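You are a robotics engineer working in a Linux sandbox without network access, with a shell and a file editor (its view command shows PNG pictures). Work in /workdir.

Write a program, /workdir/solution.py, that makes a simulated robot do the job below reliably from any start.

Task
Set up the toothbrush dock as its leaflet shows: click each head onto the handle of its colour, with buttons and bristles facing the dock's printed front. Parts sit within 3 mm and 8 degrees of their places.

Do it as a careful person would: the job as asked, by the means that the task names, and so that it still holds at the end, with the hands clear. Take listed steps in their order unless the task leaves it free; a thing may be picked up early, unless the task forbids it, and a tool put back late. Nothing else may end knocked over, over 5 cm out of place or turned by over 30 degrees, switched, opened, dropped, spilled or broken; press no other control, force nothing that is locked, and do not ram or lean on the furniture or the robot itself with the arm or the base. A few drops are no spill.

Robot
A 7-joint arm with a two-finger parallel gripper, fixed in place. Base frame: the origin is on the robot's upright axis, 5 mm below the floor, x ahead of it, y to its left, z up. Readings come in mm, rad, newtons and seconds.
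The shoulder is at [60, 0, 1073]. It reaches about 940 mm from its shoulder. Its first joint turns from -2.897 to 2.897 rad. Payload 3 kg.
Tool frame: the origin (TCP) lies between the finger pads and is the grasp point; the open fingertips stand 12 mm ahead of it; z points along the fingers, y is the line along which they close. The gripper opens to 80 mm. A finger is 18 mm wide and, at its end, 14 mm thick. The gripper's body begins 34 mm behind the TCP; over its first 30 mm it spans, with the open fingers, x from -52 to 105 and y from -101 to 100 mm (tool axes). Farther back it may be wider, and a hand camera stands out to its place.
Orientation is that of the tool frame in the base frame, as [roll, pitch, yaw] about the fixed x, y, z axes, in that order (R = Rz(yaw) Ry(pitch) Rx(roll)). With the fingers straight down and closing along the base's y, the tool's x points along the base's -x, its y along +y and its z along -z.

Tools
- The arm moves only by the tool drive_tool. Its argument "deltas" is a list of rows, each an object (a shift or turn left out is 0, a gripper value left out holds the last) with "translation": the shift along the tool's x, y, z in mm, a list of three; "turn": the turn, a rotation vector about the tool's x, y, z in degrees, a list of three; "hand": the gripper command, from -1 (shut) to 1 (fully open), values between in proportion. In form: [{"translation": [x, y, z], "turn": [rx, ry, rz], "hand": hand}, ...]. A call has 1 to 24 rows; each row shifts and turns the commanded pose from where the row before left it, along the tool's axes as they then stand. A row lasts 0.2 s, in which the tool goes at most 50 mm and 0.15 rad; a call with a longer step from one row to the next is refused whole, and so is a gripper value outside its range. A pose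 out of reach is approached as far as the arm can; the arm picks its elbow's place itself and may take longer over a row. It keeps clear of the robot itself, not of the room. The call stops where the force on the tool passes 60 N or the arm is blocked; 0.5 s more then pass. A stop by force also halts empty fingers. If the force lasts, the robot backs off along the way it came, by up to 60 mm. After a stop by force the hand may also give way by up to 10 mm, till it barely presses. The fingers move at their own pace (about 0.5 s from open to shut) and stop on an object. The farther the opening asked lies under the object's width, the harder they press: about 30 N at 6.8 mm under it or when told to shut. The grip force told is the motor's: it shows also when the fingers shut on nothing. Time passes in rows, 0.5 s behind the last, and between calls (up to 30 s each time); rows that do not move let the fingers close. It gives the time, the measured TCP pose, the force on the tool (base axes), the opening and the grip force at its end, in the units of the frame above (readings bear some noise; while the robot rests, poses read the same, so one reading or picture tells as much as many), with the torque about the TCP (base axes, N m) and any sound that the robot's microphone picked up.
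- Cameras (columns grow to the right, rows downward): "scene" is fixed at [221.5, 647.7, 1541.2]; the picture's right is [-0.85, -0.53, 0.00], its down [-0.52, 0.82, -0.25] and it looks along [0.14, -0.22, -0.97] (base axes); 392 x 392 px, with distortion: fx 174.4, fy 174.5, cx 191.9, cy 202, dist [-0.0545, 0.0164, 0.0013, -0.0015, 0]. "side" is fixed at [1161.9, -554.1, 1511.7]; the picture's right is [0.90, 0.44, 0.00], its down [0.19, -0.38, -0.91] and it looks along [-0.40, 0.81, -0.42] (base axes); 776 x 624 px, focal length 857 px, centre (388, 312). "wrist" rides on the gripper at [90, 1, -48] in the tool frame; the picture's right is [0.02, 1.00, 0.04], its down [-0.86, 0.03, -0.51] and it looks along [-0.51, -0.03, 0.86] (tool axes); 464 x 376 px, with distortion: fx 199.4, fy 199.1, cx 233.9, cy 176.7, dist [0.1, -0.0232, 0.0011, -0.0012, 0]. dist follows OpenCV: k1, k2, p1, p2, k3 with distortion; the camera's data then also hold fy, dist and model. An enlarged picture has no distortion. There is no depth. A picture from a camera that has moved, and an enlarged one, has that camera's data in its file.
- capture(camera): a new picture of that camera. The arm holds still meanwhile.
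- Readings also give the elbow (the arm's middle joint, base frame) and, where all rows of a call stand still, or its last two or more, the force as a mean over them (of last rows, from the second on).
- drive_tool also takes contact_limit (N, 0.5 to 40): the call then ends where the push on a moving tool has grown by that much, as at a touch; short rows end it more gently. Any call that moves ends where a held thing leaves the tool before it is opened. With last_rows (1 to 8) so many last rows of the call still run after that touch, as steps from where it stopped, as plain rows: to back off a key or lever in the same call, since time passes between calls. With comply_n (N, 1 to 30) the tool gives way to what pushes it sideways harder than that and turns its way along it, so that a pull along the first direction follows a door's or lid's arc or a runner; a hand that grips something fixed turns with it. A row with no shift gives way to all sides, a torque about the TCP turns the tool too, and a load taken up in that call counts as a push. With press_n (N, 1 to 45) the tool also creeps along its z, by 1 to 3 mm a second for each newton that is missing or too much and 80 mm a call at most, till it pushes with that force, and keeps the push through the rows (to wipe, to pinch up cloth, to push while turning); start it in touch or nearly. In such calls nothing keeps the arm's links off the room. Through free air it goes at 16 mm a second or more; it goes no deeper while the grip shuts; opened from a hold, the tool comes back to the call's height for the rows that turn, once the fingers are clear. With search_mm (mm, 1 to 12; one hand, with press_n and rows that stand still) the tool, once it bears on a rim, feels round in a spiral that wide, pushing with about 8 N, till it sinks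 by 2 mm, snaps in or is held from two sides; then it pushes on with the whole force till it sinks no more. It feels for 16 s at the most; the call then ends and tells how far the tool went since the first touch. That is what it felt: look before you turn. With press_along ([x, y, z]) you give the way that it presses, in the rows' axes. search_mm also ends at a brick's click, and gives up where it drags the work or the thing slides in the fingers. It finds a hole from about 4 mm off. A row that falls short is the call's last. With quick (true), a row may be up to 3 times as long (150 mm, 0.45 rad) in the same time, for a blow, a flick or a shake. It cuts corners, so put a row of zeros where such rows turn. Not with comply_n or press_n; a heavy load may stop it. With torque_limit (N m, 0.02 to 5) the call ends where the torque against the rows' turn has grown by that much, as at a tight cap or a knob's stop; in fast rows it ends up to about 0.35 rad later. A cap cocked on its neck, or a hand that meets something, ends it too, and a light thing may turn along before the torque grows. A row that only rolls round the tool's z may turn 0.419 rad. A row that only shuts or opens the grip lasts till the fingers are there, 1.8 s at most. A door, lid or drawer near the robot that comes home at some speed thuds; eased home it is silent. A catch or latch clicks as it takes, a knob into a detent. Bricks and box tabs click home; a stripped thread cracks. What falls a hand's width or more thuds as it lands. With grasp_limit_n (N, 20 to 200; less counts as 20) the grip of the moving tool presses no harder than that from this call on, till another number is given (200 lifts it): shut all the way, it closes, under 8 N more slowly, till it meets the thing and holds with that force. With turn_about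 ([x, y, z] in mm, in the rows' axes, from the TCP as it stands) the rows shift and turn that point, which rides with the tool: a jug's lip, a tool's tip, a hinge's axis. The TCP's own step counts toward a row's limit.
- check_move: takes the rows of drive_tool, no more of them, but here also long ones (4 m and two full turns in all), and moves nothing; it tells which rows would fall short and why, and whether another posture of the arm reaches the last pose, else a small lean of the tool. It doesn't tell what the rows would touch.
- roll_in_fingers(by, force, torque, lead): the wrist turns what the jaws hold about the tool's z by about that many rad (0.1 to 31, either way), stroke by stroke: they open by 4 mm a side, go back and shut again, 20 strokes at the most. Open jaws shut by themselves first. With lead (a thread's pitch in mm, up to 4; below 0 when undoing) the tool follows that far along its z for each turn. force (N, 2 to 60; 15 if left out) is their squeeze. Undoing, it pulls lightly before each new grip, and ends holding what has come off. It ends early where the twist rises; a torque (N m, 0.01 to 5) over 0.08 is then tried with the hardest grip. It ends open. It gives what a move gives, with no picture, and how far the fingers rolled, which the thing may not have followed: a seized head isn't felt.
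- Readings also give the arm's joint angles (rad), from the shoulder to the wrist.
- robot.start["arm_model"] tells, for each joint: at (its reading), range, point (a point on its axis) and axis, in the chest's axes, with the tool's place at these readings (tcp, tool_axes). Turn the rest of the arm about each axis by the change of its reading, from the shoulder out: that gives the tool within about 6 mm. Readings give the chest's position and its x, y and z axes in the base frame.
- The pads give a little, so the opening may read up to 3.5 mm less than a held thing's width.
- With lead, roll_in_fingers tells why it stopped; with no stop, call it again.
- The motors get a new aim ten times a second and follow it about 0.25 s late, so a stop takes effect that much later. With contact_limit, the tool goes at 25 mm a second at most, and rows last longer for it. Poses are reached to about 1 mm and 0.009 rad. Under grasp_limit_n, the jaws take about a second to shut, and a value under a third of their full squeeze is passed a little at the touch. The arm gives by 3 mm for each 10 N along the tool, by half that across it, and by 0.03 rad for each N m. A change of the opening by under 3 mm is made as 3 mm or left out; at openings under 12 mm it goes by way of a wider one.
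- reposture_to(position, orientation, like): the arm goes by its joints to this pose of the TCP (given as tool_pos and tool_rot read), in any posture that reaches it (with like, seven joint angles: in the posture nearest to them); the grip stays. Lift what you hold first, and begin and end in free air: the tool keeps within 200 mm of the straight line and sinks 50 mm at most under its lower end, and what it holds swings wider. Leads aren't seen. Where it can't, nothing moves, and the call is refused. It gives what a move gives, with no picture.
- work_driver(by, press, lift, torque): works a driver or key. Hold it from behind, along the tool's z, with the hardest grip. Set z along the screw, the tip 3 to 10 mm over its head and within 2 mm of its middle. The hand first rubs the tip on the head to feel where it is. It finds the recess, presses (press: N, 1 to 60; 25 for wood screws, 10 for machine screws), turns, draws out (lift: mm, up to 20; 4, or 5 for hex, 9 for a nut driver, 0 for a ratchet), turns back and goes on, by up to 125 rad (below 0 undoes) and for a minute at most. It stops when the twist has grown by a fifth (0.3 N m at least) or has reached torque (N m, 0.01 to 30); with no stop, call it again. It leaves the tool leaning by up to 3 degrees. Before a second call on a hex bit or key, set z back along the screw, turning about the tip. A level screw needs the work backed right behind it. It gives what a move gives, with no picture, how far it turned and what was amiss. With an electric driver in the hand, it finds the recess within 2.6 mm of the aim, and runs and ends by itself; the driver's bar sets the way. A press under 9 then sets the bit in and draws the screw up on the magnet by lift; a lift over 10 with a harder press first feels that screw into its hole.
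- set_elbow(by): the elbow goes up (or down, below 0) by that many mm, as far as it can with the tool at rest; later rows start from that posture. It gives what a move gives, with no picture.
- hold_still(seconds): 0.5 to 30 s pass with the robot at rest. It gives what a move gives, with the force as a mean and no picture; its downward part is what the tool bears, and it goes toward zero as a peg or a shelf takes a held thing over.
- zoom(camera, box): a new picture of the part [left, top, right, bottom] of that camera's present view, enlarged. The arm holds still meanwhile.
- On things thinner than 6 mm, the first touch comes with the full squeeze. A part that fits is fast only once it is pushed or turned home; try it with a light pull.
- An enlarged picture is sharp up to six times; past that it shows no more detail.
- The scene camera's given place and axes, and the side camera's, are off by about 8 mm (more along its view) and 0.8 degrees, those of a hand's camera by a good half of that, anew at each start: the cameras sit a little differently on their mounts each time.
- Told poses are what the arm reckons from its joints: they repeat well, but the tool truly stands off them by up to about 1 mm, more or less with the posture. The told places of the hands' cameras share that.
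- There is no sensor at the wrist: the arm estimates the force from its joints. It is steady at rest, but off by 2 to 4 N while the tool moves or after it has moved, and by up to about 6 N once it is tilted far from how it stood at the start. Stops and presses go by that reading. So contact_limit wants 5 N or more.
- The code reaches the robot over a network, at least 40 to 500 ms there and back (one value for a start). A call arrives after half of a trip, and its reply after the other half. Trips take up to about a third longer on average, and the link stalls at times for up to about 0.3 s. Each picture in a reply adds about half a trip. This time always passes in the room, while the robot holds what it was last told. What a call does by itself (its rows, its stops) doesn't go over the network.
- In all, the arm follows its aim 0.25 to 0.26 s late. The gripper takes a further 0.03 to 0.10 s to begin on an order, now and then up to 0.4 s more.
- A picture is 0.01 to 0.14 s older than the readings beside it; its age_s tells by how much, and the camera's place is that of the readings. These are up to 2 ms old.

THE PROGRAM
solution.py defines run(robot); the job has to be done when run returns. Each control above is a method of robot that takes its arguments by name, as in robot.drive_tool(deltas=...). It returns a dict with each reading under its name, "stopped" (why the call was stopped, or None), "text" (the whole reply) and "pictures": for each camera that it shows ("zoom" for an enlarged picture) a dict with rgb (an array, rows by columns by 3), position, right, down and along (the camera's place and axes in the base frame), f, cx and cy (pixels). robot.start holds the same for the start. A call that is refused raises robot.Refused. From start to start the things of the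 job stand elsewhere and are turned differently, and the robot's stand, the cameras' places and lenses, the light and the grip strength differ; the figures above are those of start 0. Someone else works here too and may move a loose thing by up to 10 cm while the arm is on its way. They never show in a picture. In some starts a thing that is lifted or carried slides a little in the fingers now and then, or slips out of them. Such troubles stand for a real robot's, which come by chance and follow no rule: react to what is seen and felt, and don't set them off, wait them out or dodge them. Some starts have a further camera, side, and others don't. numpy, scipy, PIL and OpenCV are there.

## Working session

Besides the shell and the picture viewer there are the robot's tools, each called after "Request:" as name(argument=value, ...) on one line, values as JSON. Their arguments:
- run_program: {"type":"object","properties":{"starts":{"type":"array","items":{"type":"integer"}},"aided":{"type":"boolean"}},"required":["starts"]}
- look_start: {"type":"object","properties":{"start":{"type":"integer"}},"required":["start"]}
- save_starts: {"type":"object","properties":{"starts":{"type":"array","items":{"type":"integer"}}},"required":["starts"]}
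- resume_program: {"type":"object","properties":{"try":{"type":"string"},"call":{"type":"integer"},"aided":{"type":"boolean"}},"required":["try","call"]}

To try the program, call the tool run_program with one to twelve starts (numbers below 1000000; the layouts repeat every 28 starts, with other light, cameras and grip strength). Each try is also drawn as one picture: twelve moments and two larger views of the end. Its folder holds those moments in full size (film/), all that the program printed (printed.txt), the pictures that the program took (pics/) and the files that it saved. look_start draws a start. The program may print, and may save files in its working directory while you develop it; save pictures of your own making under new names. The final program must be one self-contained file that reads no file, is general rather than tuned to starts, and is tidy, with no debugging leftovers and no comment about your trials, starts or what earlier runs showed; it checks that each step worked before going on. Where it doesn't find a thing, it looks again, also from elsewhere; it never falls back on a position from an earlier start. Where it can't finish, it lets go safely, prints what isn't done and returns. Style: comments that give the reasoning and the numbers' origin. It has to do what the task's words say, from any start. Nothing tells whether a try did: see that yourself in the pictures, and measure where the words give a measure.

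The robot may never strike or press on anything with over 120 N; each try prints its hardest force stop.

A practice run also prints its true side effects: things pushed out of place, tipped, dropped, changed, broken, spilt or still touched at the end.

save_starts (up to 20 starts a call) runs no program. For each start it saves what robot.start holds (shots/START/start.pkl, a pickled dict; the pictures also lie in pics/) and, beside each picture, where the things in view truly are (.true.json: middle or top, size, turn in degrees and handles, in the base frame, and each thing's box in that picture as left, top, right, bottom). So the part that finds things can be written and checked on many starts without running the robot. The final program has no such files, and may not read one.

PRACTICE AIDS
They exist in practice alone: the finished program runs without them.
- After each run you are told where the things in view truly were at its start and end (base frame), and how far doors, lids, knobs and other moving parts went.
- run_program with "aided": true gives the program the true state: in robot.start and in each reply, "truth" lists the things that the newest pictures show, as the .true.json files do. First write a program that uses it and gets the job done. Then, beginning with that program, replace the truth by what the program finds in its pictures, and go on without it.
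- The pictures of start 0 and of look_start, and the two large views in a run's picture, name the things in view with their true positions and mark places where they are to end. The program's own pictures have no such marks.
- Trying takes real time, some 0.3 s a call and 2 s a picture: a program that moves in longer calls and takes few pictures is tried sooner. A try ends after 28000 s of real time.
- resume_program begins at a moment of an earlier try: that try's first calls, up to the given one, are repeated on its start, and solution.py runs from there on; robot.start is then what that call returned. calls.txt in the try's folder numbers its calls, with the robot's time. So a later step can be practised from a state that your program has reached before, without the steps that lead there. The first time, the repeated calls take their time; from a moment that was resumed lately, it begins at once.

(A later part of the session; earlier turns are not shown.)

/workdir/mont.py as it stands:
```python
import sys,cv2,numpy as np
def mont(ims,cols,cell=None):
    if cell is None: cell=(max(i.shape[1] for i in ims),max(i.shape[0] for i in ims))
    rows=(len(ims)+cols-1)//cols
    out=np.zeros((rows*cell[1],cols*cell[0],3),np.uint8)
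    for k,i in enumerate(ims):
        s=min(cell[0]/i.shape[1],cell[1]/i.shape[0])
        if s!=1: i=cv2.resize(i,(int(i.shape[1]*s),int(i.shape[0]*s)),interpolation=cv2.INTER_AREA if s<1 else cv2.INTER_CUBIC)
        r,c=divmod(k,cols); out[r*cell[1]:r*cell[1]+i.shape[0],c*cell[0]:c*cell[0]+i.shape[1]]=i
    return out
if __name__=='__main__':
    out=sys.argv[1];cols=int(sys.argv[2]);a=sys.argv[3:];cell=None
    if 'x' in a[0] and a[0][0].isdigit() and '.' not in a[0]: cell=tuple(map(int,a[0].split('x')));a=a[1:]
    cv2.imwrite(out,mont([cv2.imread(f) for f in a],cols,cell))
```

```bash
cd /workdir; ls runs/002_start0 runs/002_start0/*/; head -c 2500 runs/002_start0/printed.txt; cat runs/002_start0/calls.txt | cut -c1-200
```

```text
runs/002_start0:
calls.txt
film
film.png
pics
printed.txt
solution.py

runs/002_start0/film/:
00_0s.png
01_0s.png
02_7s.png
03_7s.png
04_7s.png
05_13s.png
06_13s.png
07_18s.png
08_18s.png
09_18s.png
10_19s.png
11_19s.png

runs/002_start0/pics/:
000_scene.json
000_scene.png
000_side.json
000_side.png
000_wrist.json
000_wrist.png
001_zoom.json
001_zoom.png
002_zoom.json
002_zoom.png
003_zoom.json
003_zoom.png
004_zoom.json
004_zoom.png
005_zoom.json
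005_zoom.png
006_zoom.json
006_zoom.png
007_zoom.json
007_zoom.png
008_zoom.json
008_zoom.png
009_zoom.json
009_zoom.png
010_zoom.json
010_zoom.png
013_wrist.json
013_wrist.png
015_wrist.json
015_wrist.png
016_zoom.json
016_zoom.png
018_wrist.json
018_wrist.png
019_zoom.json
019_zoom.png
024_wrist.json
024_wrist.png
025_zoom.json
025_zoom.png
6.93 times; it has an f, cx and cy of its own {'position': array([1161.9, -554.1, 1511.7]), 'right': array([0.897, 0.442, 0.   ]), 'down': array([ 0.1852, -0.3757, -0.908 ]), 'along': array([-0.4014,  0.8145, -0.4189]), 'f': 5943.3, 'cx': 824.8, 'cy': 83.2, 'age_s': 0.064, 'rgb': (624, 776, 3)} dict_keys(['stopped', 'text', '6.93 times; it has an f, cx and cy of its own', 'truth', 'pictures'])
[{'name': 'toothbrush dock', 'centre': [547.0, 575.0, 848.0], 'size': [307.0, 109.0, 46.0], 'yaw': -23.0, 'tilt': 0, 'foot_top_z': [825.0, 871.0]}, {'name': 'teal toothbrush handle', 'centre': [220.0, 792.0, 900.0], 'size': [28.0, 28.0, 142.0], 'yaw': 99.0, 'tilt': 0, 'foot_top_z': [829.0, 972.0]}, {'name': 'pink toothbrush handle', 'centre': [167.0, 825.0, 900.0], 'size': [28.0, 28.0, 142.0], 'yaw': -94.0, 'tilt': 0, 'foot_top_z': [829.0, 972.0]}, {'name': 'yellow brush head', 'centre': [121.0, 747.0, 862.0], 'size': [14.0, 16.0, 66.0], 'yaw': 176.0, 'tilt': 0, 'foot_top_z': [829.0, 895.0]}, {'name': 'yellow brush head', 'centre': [138.0, 694.0, 862.0], 'size': [14.0, 16.0, 66.0], 'yaw': 27.0, 'tilt': 0, 'foot_top_z': [829.0, 895.0]}, {'name': 'clear brush cover', 'centre': [287.0, 740.0, 870.0], 'size': [57.0, 33.0, 81.0], 'yaw': 31.0, 'tilt': 0, 'foot_top_z': [829.0, 910.0]}, {'name': 'floss box', 'centre': [259.0, 645.0, 851.0], 'size': [38.0, 16.0, 44.0], 'yaw': -146.0, 'tilt': 0, 'foot_top_z': [829.0, 873.0]}, {'name': 'toothpaste tube',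 'centre': [304.0, 630.0, 885.0], 'size': [40.0, 26.0, 111.0], 'yaw': -149.0, 'tilt': 0, 'foot_top_z': [829.0, 940.0]}, {'name': 'rinse cup', 'centre': [356.0, 718.0, 865.0], 'size': [56.0, 56.0, 71.0], 'yaw': -54.0, 'tilt': 0, 'foot_top_z': [829.0, 901.0]}, {'name': 'teal brush head', 'centre': [193.0, 669.0, 862.0], 'size': [14.0, 16.0, 66.0], 'yaw': -119.0, 'tilt': 0, 'foot_top_z': [829.0, 895.0]}, {'name': 'pink brush head', 'centre': [189.0, 705.0, 862.0], 'size': [14.0, 16.0, 66.0], 'yaw': -80.0, 'tilt': 0, 'foot_top_z': [829.0, 895.0]}]
t: 7.4
tool_pos: [547.1, 575.3, 1049.4]
tool_rot: [-3.138, -0.003, -1.969]
force: [0.4, 1.0, -0.7]
moment: [-0.16, 0.12, -0.04]
width: 79.9
finger_force: 0.0
joint angles: [0.799, 0.74, 0.117, 1.031, -0.084, 1.377, -0.271]
elbow: [244.1, 202.8, 1251.1]
joints allow a turn about the tool's z of: [2.443, -3.491]
chest position: [0.1, 0.0, 1073.0]
chest axes: [[1.0, 0.0, 0.0], [0.0, 1.0, 0.0], [0.0, 0.0, 1.0]] []
taken
t: 9.3
tool_pos: [546.7, 575.5, 951.6]
tool_rot: [3.14, 0.005, -1.971]
for1 0.2 s zoom
2 0.6 s zoom
3 1.2 s zoom
4 1.6 s zoom
5 2.0 s zoom
6 2.5 s zoom
7 3.0 s zoom
8 3.5 s zoom
9 4.0 s zoom
10 4.5 s zoom
11 7.4 s drive_tool
12 7.7 s capture
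13 9.3 s drive_tool
14 9.7 s capture
15 10.2 s zoom
16 11.8 s drive_tool
17 12.1 s capture
18 12.6 s zoom
19 14.6 s drive_tool
20 17.7 s drive_tool
21 18.1 s capture
22 18.5 s zoom
```

View /workdir/runs/002_start0/film.png

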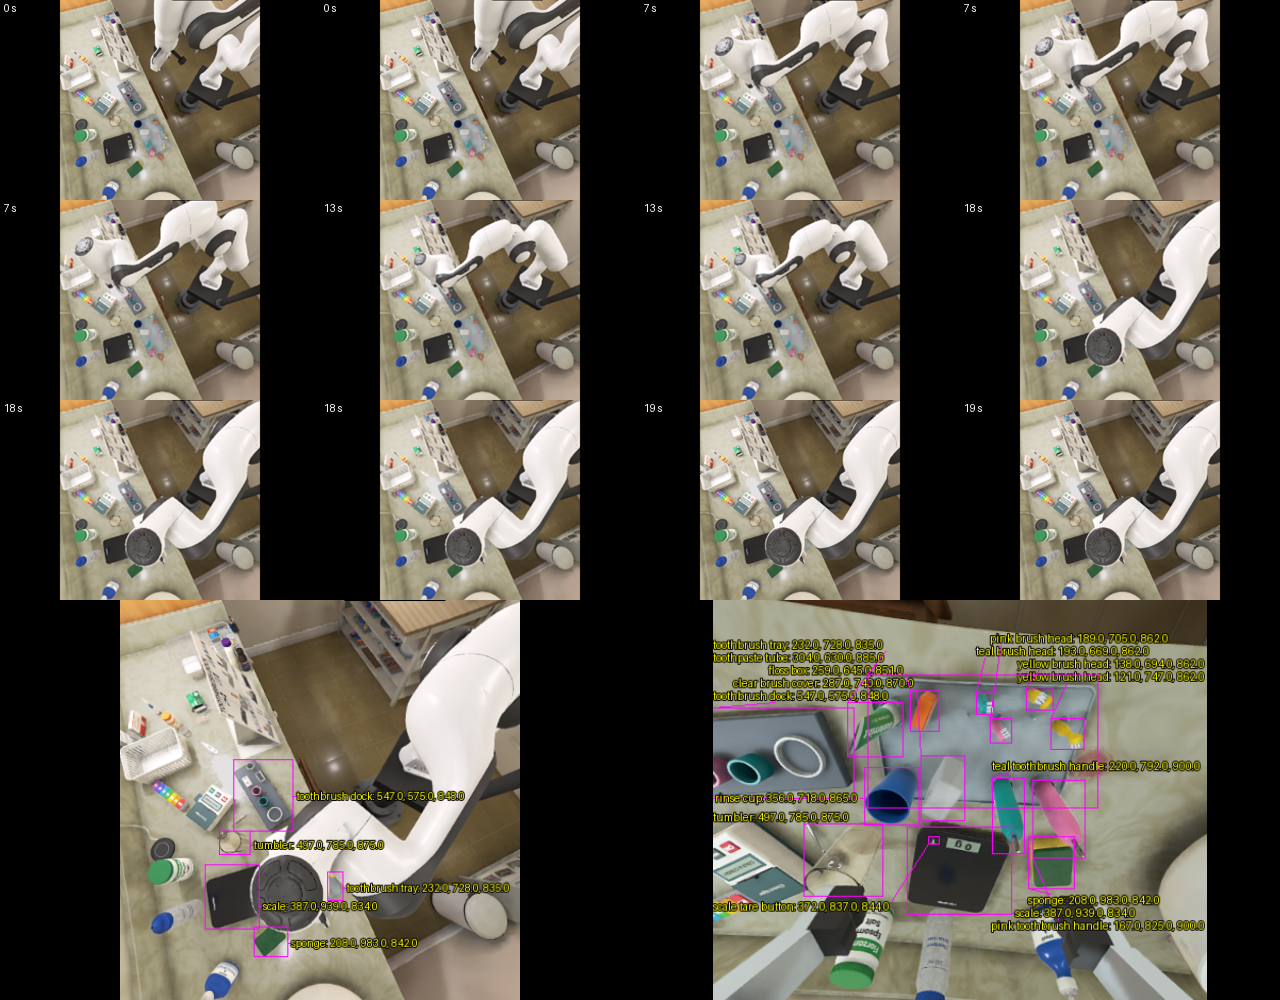

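```bash
cd /workdir; P=runs/002_start0/pics; python3 mont.py v/a.png 2 $P/00[2345]_zoom.png; python3 mont.py v/b.png 2 $P/00[6789]_zoom.png;  python3 mont.py v/c.png 3 696x570 $P/013_wrist.png $P/015_wrist.png $P/016_zoom.png $P/018_wrist.png $P/019_zoom.png $P/025_zoom.png
```

```text
(no output)
```

View /workdir/v/a.png

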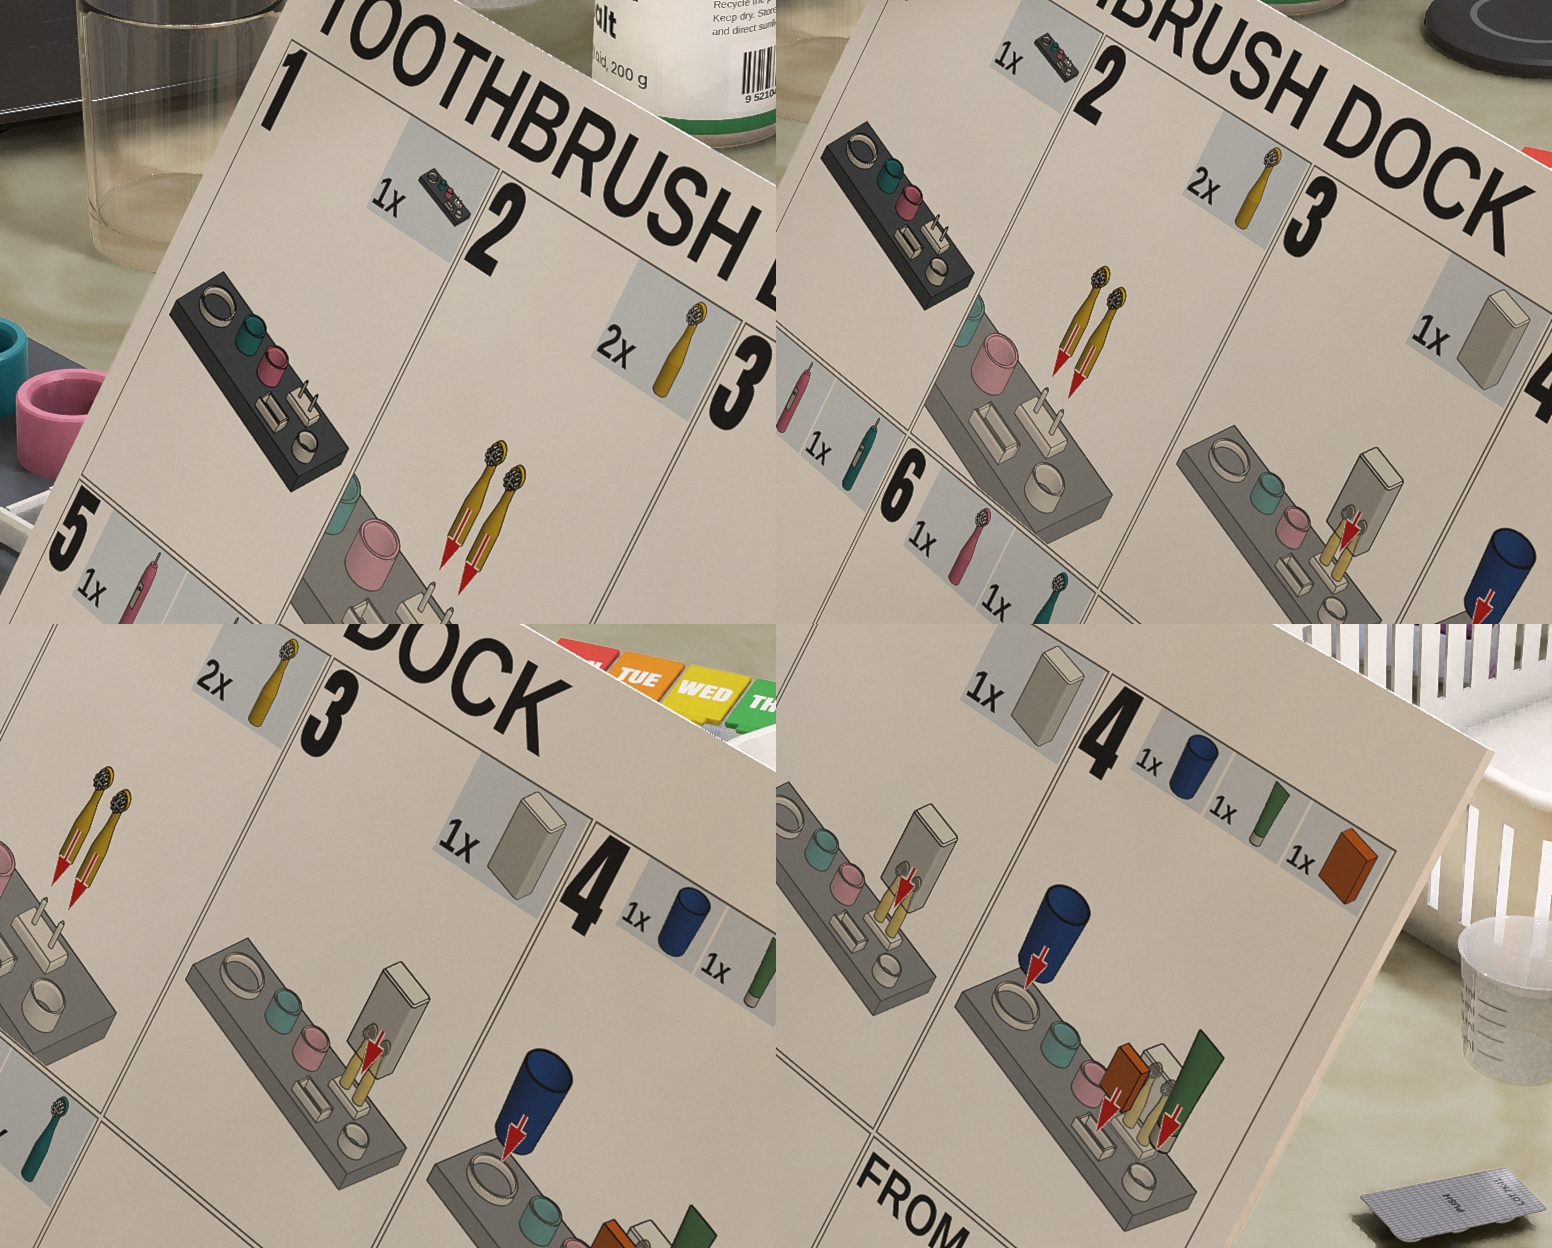

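View /workdir/v/b.png

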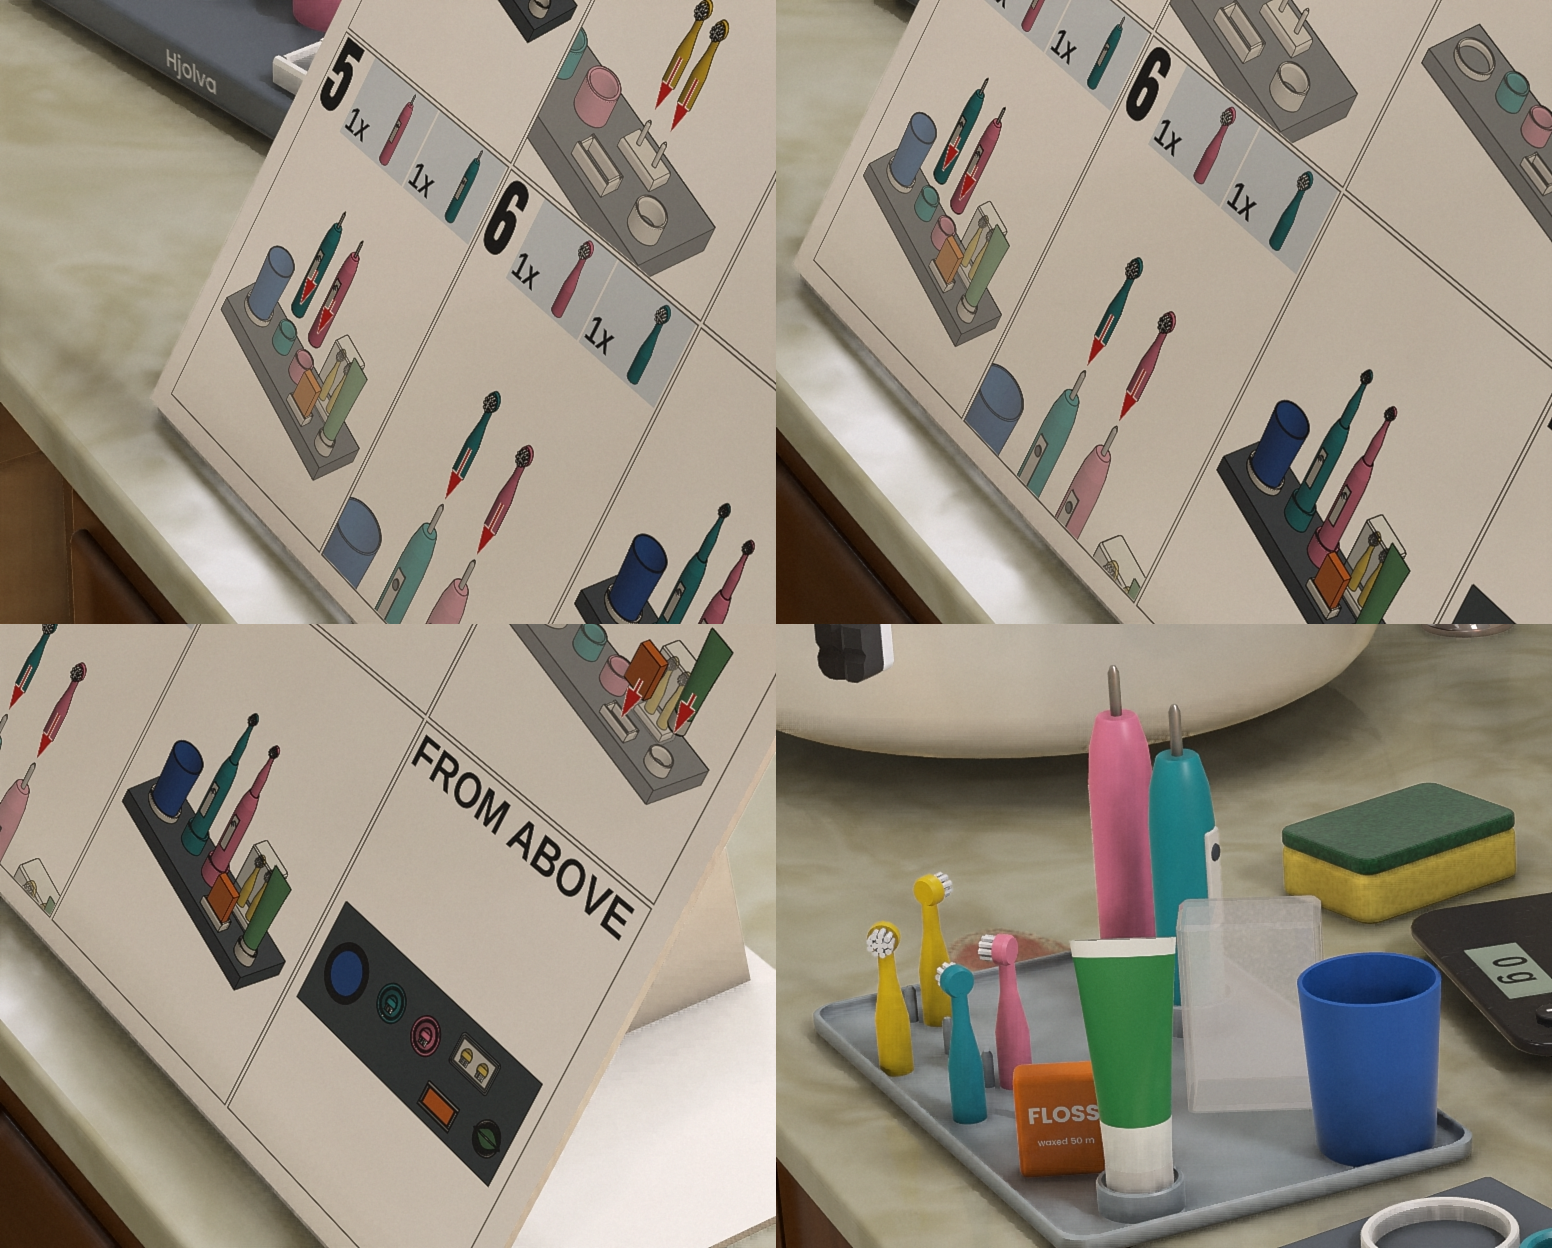

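View /workdir/v/c.png

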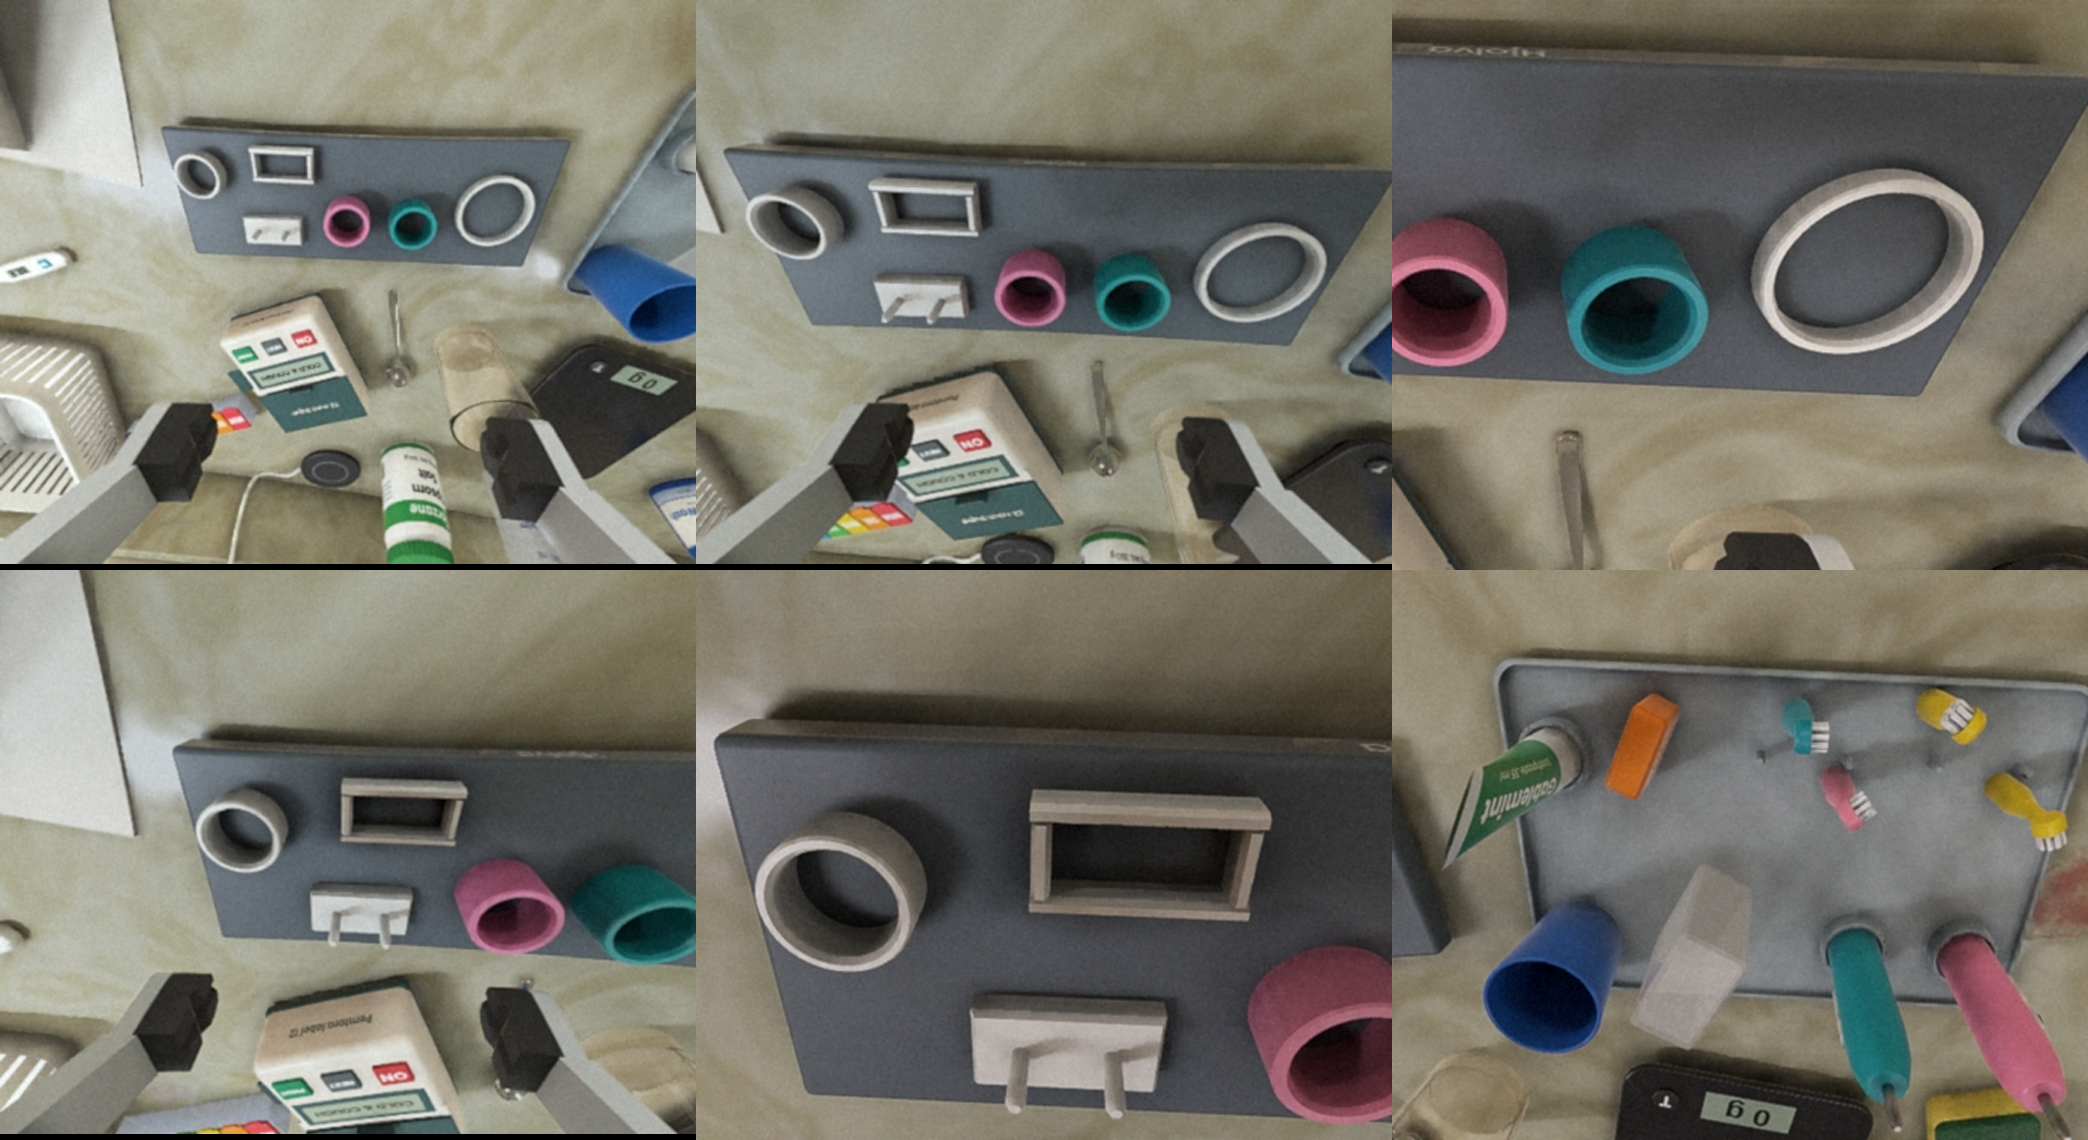

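```bash
cd /workdir; cat > lay.py <<'E'
import json,pickle,glob,numpy as np
def things(s):
    T={}
    for f in glob.glob(f'shots/{s}/pics/*.true.json'):
        for t in json.load(open(f))['things']:
            T[(t['name'],tuple(t.get('centre',t.get('top',[0]))))]=t
    return [T[k] for k in sorted(T)]
if __name__=='__main__':
  import cv2
  from mont import mont
  ims=[]
  for s in range(14):
    T=things(s)
    d=pickle.load(open(f'shots/{s}/start.pkl','rb'))
    from scipy.spatial.transform import Rotation as Ro
    R=Ro.from_euler('xyz',d['tool_rot']).as_matrix(); w=d['pictures']['wrist']
    dk=[t for t in T if t['name']=='toothbrush dock'][0]
    rr=lambda t:int(np.hypot(t['centre'][0]-60,t['centre'][1]))
    print(s,d['tool_pos'],'cam',np.round(R.T@(w['position']-d['tool_pos'])),np.round(R.T@w['along'],2),w['f'],'dock',dk['centre'],dk['size'],dk['yaw'],'r',rr(dk),[rr(t) for t in T if 'handle' in t['name']],[t['name'] for t in T if t.get('tilt')], list(d['pictures']))
    im=np.full((420,480,3),255,np.uint8)
    for t in T:
        if 'size' not in t: continue
        c=(np.array(t['centre'][:2])-dk['centre'][:2])*0.6*[1,-1]+[350,330]
        b=cv2.boxPoints((tuple(c),(t['size'][0]*.6,t['size'][1]*.6),-t.get('yaw',0)))
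        col={'yellow':(0,200,220),'pink':(180,100,255),'teal':(150,150,0),'floss':(0,120,255),'rinse':(255,0,0),'toothpaste':(0,150,0)}.get(t['name'].split()[0],(90,90,90))
        cv2.polylines(im,[np.int32(b*16)],True,col,1,cv2.LINE_AA,4)
    c=(np.array([60,0])-dk['centre'][:2])*0.6*[1,-1]+[350,330]
    cv2.line(im,(350,330),tuple(np.int32(c)),(200,200,200))
    cv2.putText(im,str(s),(5,20),0,0.7,(0,0,0)); im[:,-1]=0;im[-1]=0
    ims.append(im)
  cv2.imwrite('v/a.png',mont(ims,4))
  print([t for t in things(2) if 'size' not in t or 'head' not in t['name']][-6:])
E
python3 lay.py
```

```text
0 [380.6, 351.9, 1133.9] cam [ 90.   0. -49.] [-0.51 -0.02  0.86] 199.4 dock [547.0, 575.0, 848.0] [307.0, 109.0, 46.0] -23.0 r 753 [831, 808] [] ['scene', 'wrist', 'side']
1 [-119.3, 470.4, 1134.2] cam [ 95.   5. -48.] [-0.49 -0.03  0.87] 198.2 dock [475.0, 424.0, 837.0] [309.0, 110.0, 46.0] -13.0 r 593 [720, 702] [] ['scene', 'wrist', 'side']
2 [333.0, 347.2, 1115.0] cam [ 90.  -2. -45.] [-0.61 -0.04  0.79] 231.5 dock [641.0, 296.0, 848.0] [302.0, 107.0, 45.0] -38.0 r 652 [750, 725] [] ['scene', 'wrist', 'side']
3 [137.8, 461.1, 1088.6] cam [ 93.  -3. -46.] [-0.57 -0.    0.82] 216.9 dock [648.0, 205.0, 839.0] [309.0, 110.0, 46.0] -43.0 r 622 [664, 657] [] ['scene', 'wrist', 'side']
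4 [175.1, 472.2, 1112.8] cam [ 94.   3. -49.] [-0.61  0.01  0.79] 191.6 dock [682.0, 355.0, 851.0] [325.0, 115.0, 48.0] -48.0 r 716 [768, 746] [] ['scene', 'wrist', 'side']
5 [430.9, 324.2, 1109.6] cam [ 88.  -7. -47.] [-0.61  0.05  0.79] 194.7 dock [664.0, 219.0, 841.0] [326.0, 116.0, 48.0] -56.0 r 642 [707, 693] [] ['scene', 'wrist', 'side']
6 [117.4, 404.5, 1130.7] cam [ 86.  -6. -45.] [-0.6   0.04  0.8 ] 197.6 dock [500.0, 417.0, 847.0] [297.0, 105.0, 44.0] -38.0 r 606 [730, 704] [] ['scene', 'wrist', 'side']
7 [348.6, 152.1, 1097.2] cam [ 87.  -5. -47.] [-0.62 -0.03  0.78] 194.9 dock [638.0, 204.0, 838.0] [288.0, 102.0, 43.0] -58.0 r 612 [663, 641] [] ['scene', 'wrist', 'side']
8 [181.0, 405.1, 1071.7] cam [ 88.   1. -47.] [-0.58 -0.03  0.82] 176.8 dock [671.0, 310.0, 845.0] [293.0, 104.0, 43.0] -52.0 r 685 [728, 715] [] ['scene', 'wrist', 'side']
9 [-105.4, 452.5, 1091.1] cam [ 93.   1. -49.] [-0.58 -0.01  0.81] 205.2 dock [537.0, 546.0, 849.0] [322.0, 114.0, 48.0] -31.0 r 725 [781, 758] [] ['scene', 'wrist', 'side']
10 [305.4, 381.7, 1128.9] cam [ 85.  -1. -46.] [-0.54 -0.05  0.84] 193.8 dock [567.0, 545.0, 837.0] [324.0, 115.0, 48.0] -48.0 r 744 [844, 820] [] ['scene', 'wrist', 'side']
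11 [57.2, 383.5, 1085.1] cam [ 90.   5. -47.] [-0.61  0.02  0.79] 191.8 dock [563.0, 342.0, 832.0] [289.0, 103.0, 43.0] -29.0 r 608 [756, 724] [] ['scene', 'wrist', 'side']
12 [400.2, 274.1, 1112.7] cam [ 95.  -2. -49.] [-0.62 -0.03  0.79] 245.6 dock [687.0, 283.0, 838.0] [298.0, 106.0, 44.0] -40.0 r 687 [796, 774] [] ['scene', 'wrist', 'side']
13 [350.0, 436.9, 1078.7] cam [ 83.   2. -45.] [-0.6  -0.05  0.8 ] 206.9 dock [662.0, 174.0, 844.0] [330.0, 117.0, 49.0] -42.0 r 626 [708, 686] [] ['scene', 'wrist', 'side']
[{'name': 'rinse cup', 'centre': [525.0, 484.0, 865.0], 'size': [56.0, 56.0, 70.0], 'yaw': -16.0, 'tilt': 0, 'foot_top_z': [830.0, 900.0], 'box': [218, 150, 232, 164]}, {'name': 'scale tare button', 'centre': [549.0, 633.0, 845.0], 'handles': [[549.0, 633.0, 847.0]], 'moves': 'slides', 'axis': [0.0, 0.0, -1.0], 'now': -0.0, 'shut_open': [0.0, 2.0]}, {'name': 'teal toothbrush handle', 'centre': [457.0, 607.0, 900.0], 'size': [27.0, 28.0, 140.0], 'yaw': -103.0, 'tilt': 0, 'foot_top_z': [830.0, 970.0], 'box': [235, 121, 245, 134]}, {'name': 'toothbrush dock', 'centre': [641.0, 296.0, 848.0], 'size': [302.0, 107.0, 45.0], 'yaw': -38.0, 'tilt': 0, 'foot_top_z': [826.0, 871.0], 'box': [185, 169, 217, 242]}, {'name': 'toothbrush tray', 'centre': [440.0, 544.0, 836.0], 'size': [273.0, 175.0, 19.0], 'yaw': -56.0, 'tilt': 0, 'foot_top_z': [826.0, 845.0], 'box': [194, 101, 254, 172]}, {'name': 'toothpaste tube', 'centre': [464.0, 426.0, 884.0], 'size': [39.0, 25.0, 109.0], 'yaw': -33.0, 'tilt': 0, 'foot_top_z': [830.0, 939.0], 'box': [201, 145, 207, 157]}]
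```

View /workdir/v/a.png

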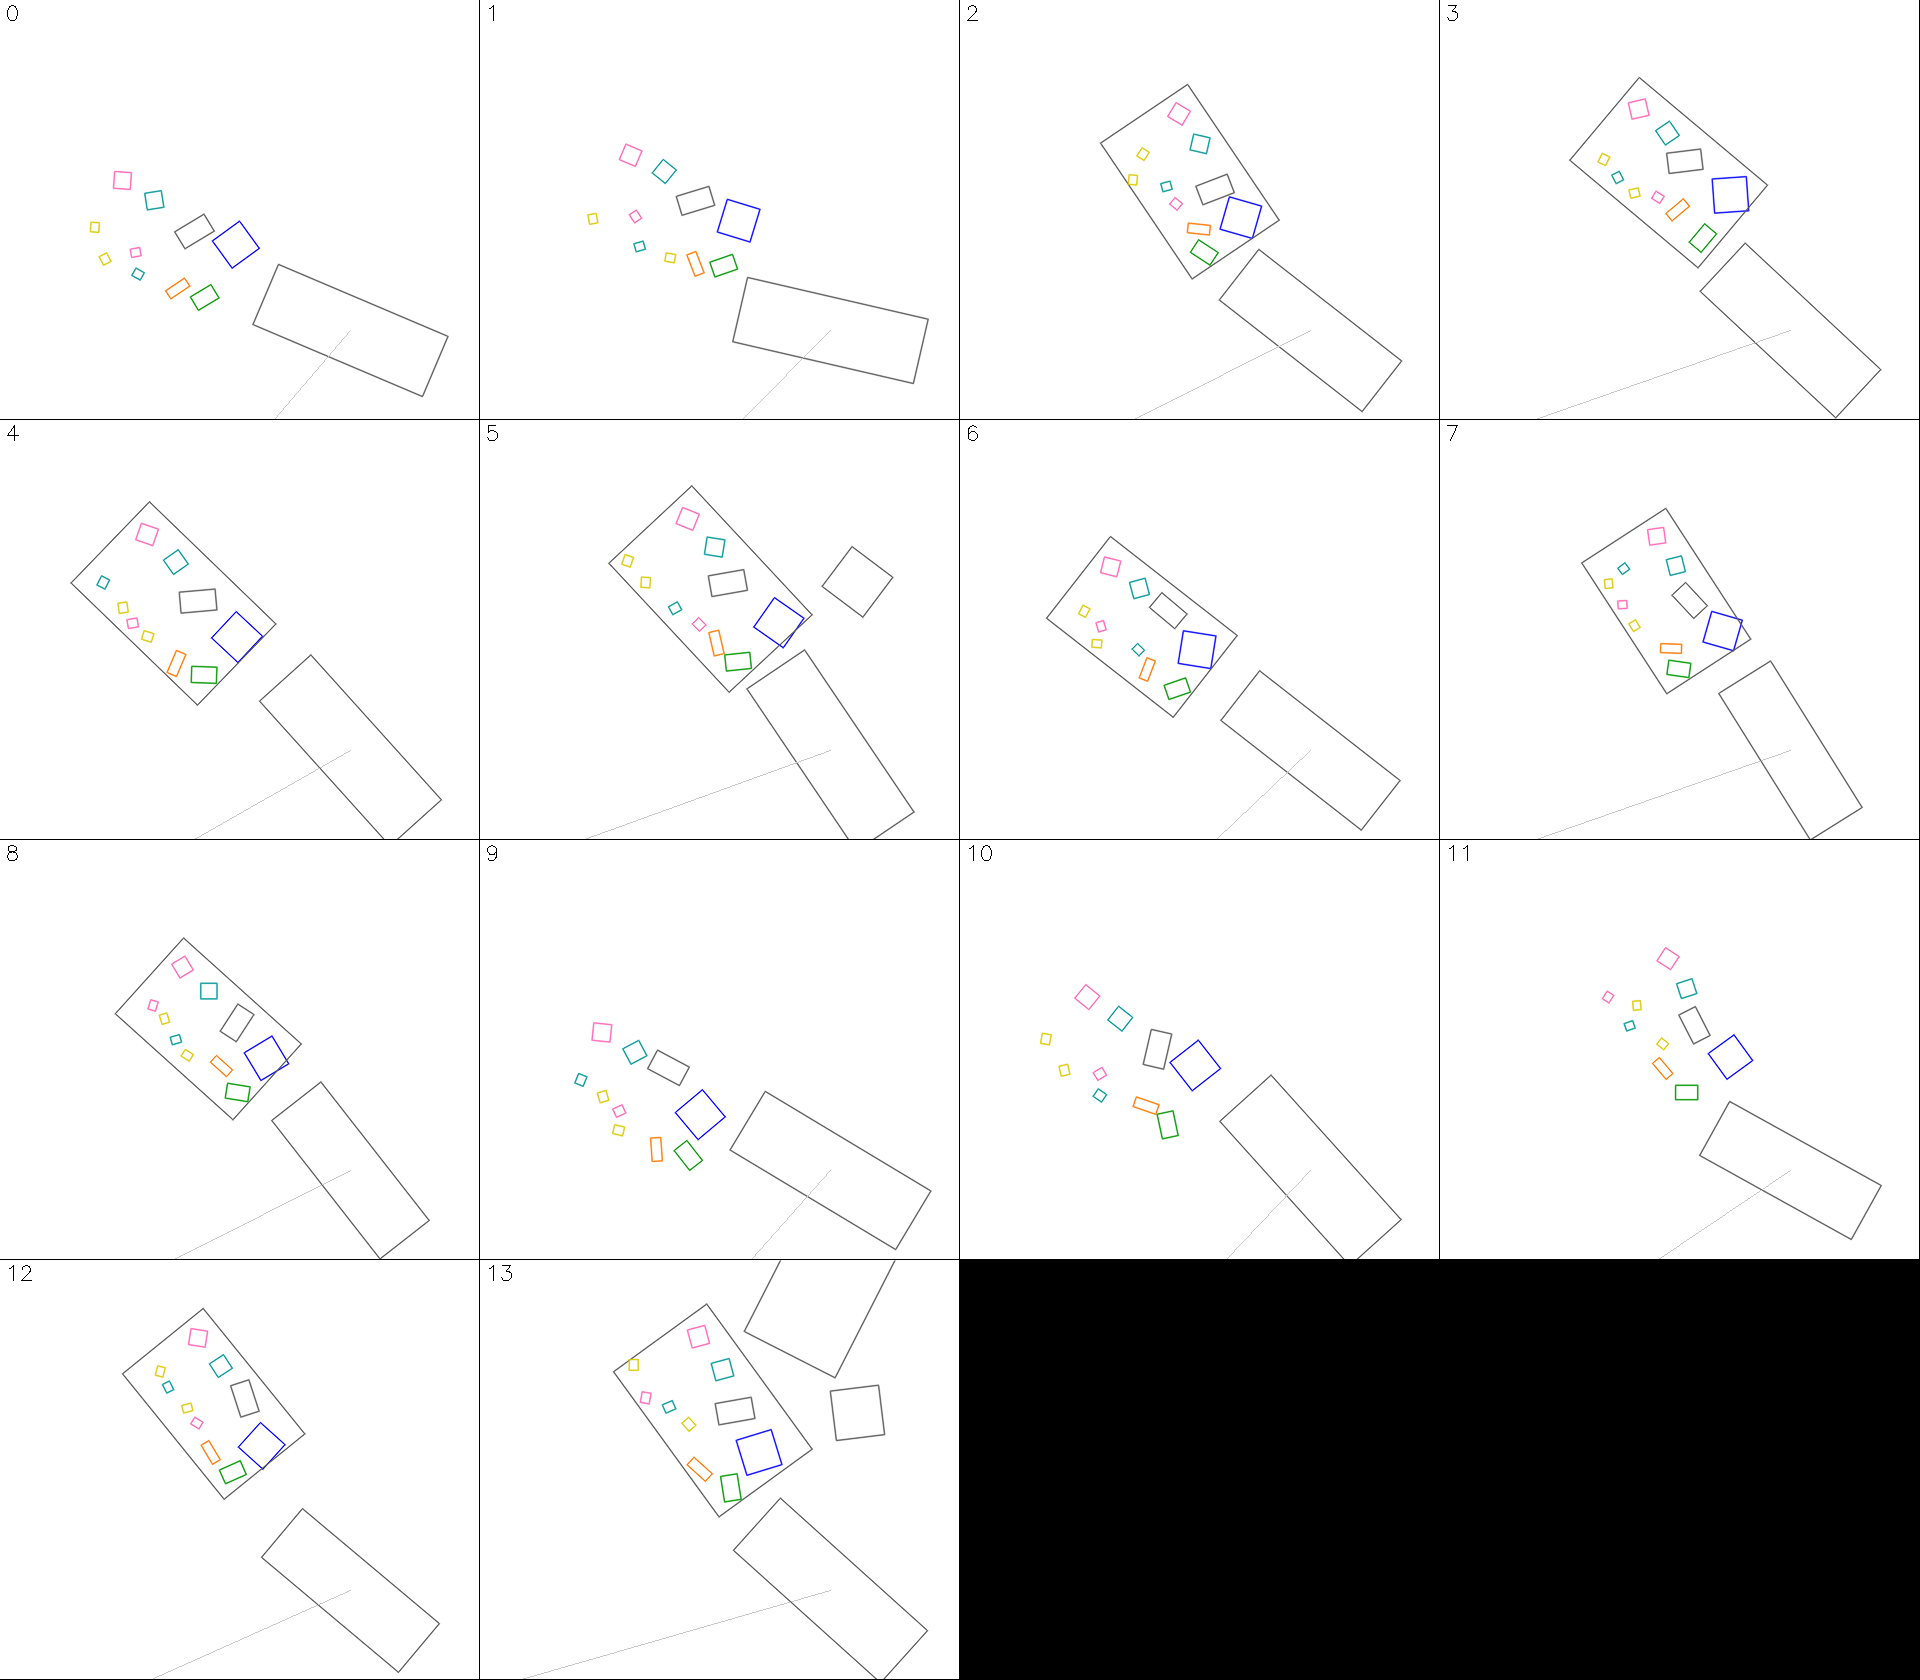

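```bash
cd /workdir; cat > solution.py <<'E'
import numpy as np, json, os, time
from scipy.spatial.transform import Rotation as Ro
def run(robot):
    print(os.getcwd(), os.cpu_count())
    S={'r':robot.start}
    def pose():
        r=S['r']; return np.array(r['tool_pos'],float),Ro.from_euler('xyz',r['tool_rot']).as_matrix()
    def go(p,R,hand=None):
        p0,R0=pose()
        rv=Ro.from_matrix(R0.T@R).as_rotvec()
        n=int(max(np.linalg.norm(p-p0)/40,np.linalg.norm(rv)/0.13))+1
        rows=[]
        for i in range(n):
            Ri=R0@Ro.from_rotvec(rv*i/n).as_matrix()
            rows.append({'translation':(Ri.T@(p-p0)/n).tolist(),'turn':np.degrees(rv/n).tolist()})
            if hand is not None: rows[-1]['hand']=hand
        for k in range(0,n,24):
            S['r']=robot.drive_tool(deltas=rows[k:k+24])
        p1,R1=pose()
        print('go err',np.round(p1-p,1),np.round(Ro.from_matrix(R1@R.T).as_rotvec()*1000,1),S['r']['force'],S['r']['width'])
    def down(yaw,tilt=0):
        return Ro.from_euler('z',yaw,degrees=True).as_matrix()@Ro.from_euler('y',tilt,degrees=True).as_matrix()@np.diag([-1.,1,-1])
    c=robot.start['pictures']['side']
    def zs(P,half):
        d=P-c['position']; z=d@c['along']; u=c['cx']+c['f']*(d@c['right'])/z; v=c['cy']+c['f']*(d@c['down'])/z; h=half*c['f']/z
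        robot.zoom(camera='side',box=[u-h,v-h*.8,u+h,v+h*.8])
    p=np.array([430.,330,1200])
    az=np.degrees(np.arctan2(*(p-c['position'])[1::-1])); print(az,c['position'])
    for yaw,hand in((az-90,1),(az-180,1),(az-180,-0.5),(az,-0.5)):
        go(p,down(yaw),hand); S['r']=robot.drive_tool(deltas=[{'hand':hand}]); print(S['r']['text'])
        zs(p+[0,0,90],170); zs(p+[0,0,25],75)
    robot.capture(camera='wrist')
    robot.zoom(camera='wrist',box=[150,230,320,370])
    for i in range(5): go(p,down(az))
    for d in ([0,0,0],[0,0,0],[.3,0,0],[.3,0,0],[.3,0,0],[.3,0,0],[-.3,0,0],[-.3,0,0],[-.3,0,0],[-.3,0,0],[0,.5,0],[0,.5,0],[0,.5,0],[0,-.5,0],[0,-.5,0],[0,-.5,0],[0,0,1],[0,0,1],[0,0,5],[0,0,5],[0,0,-5],[0,0,-5]):
        S['r']=robot.drive_tool(deltas=[{'translation':d}]); print(d,S['r']['t'],S['r']['tool_pos'],S['r']['tool_rot'],S['r']['force'])
    for q,R in (([600,330,1000],down(30)),([600,330,960],down(30)),([560,300,1050],down(30,-40))):
        for i in range(4): go(np.array(q,float),R)
        print()
    print(robot.check_move(deltas=[{'translation':[0,0,500]}]))
    t=time.time(); a=np.random.rand(1000,1000); a@a; print(time.time()-t)
E
```

```text
(no output)
```

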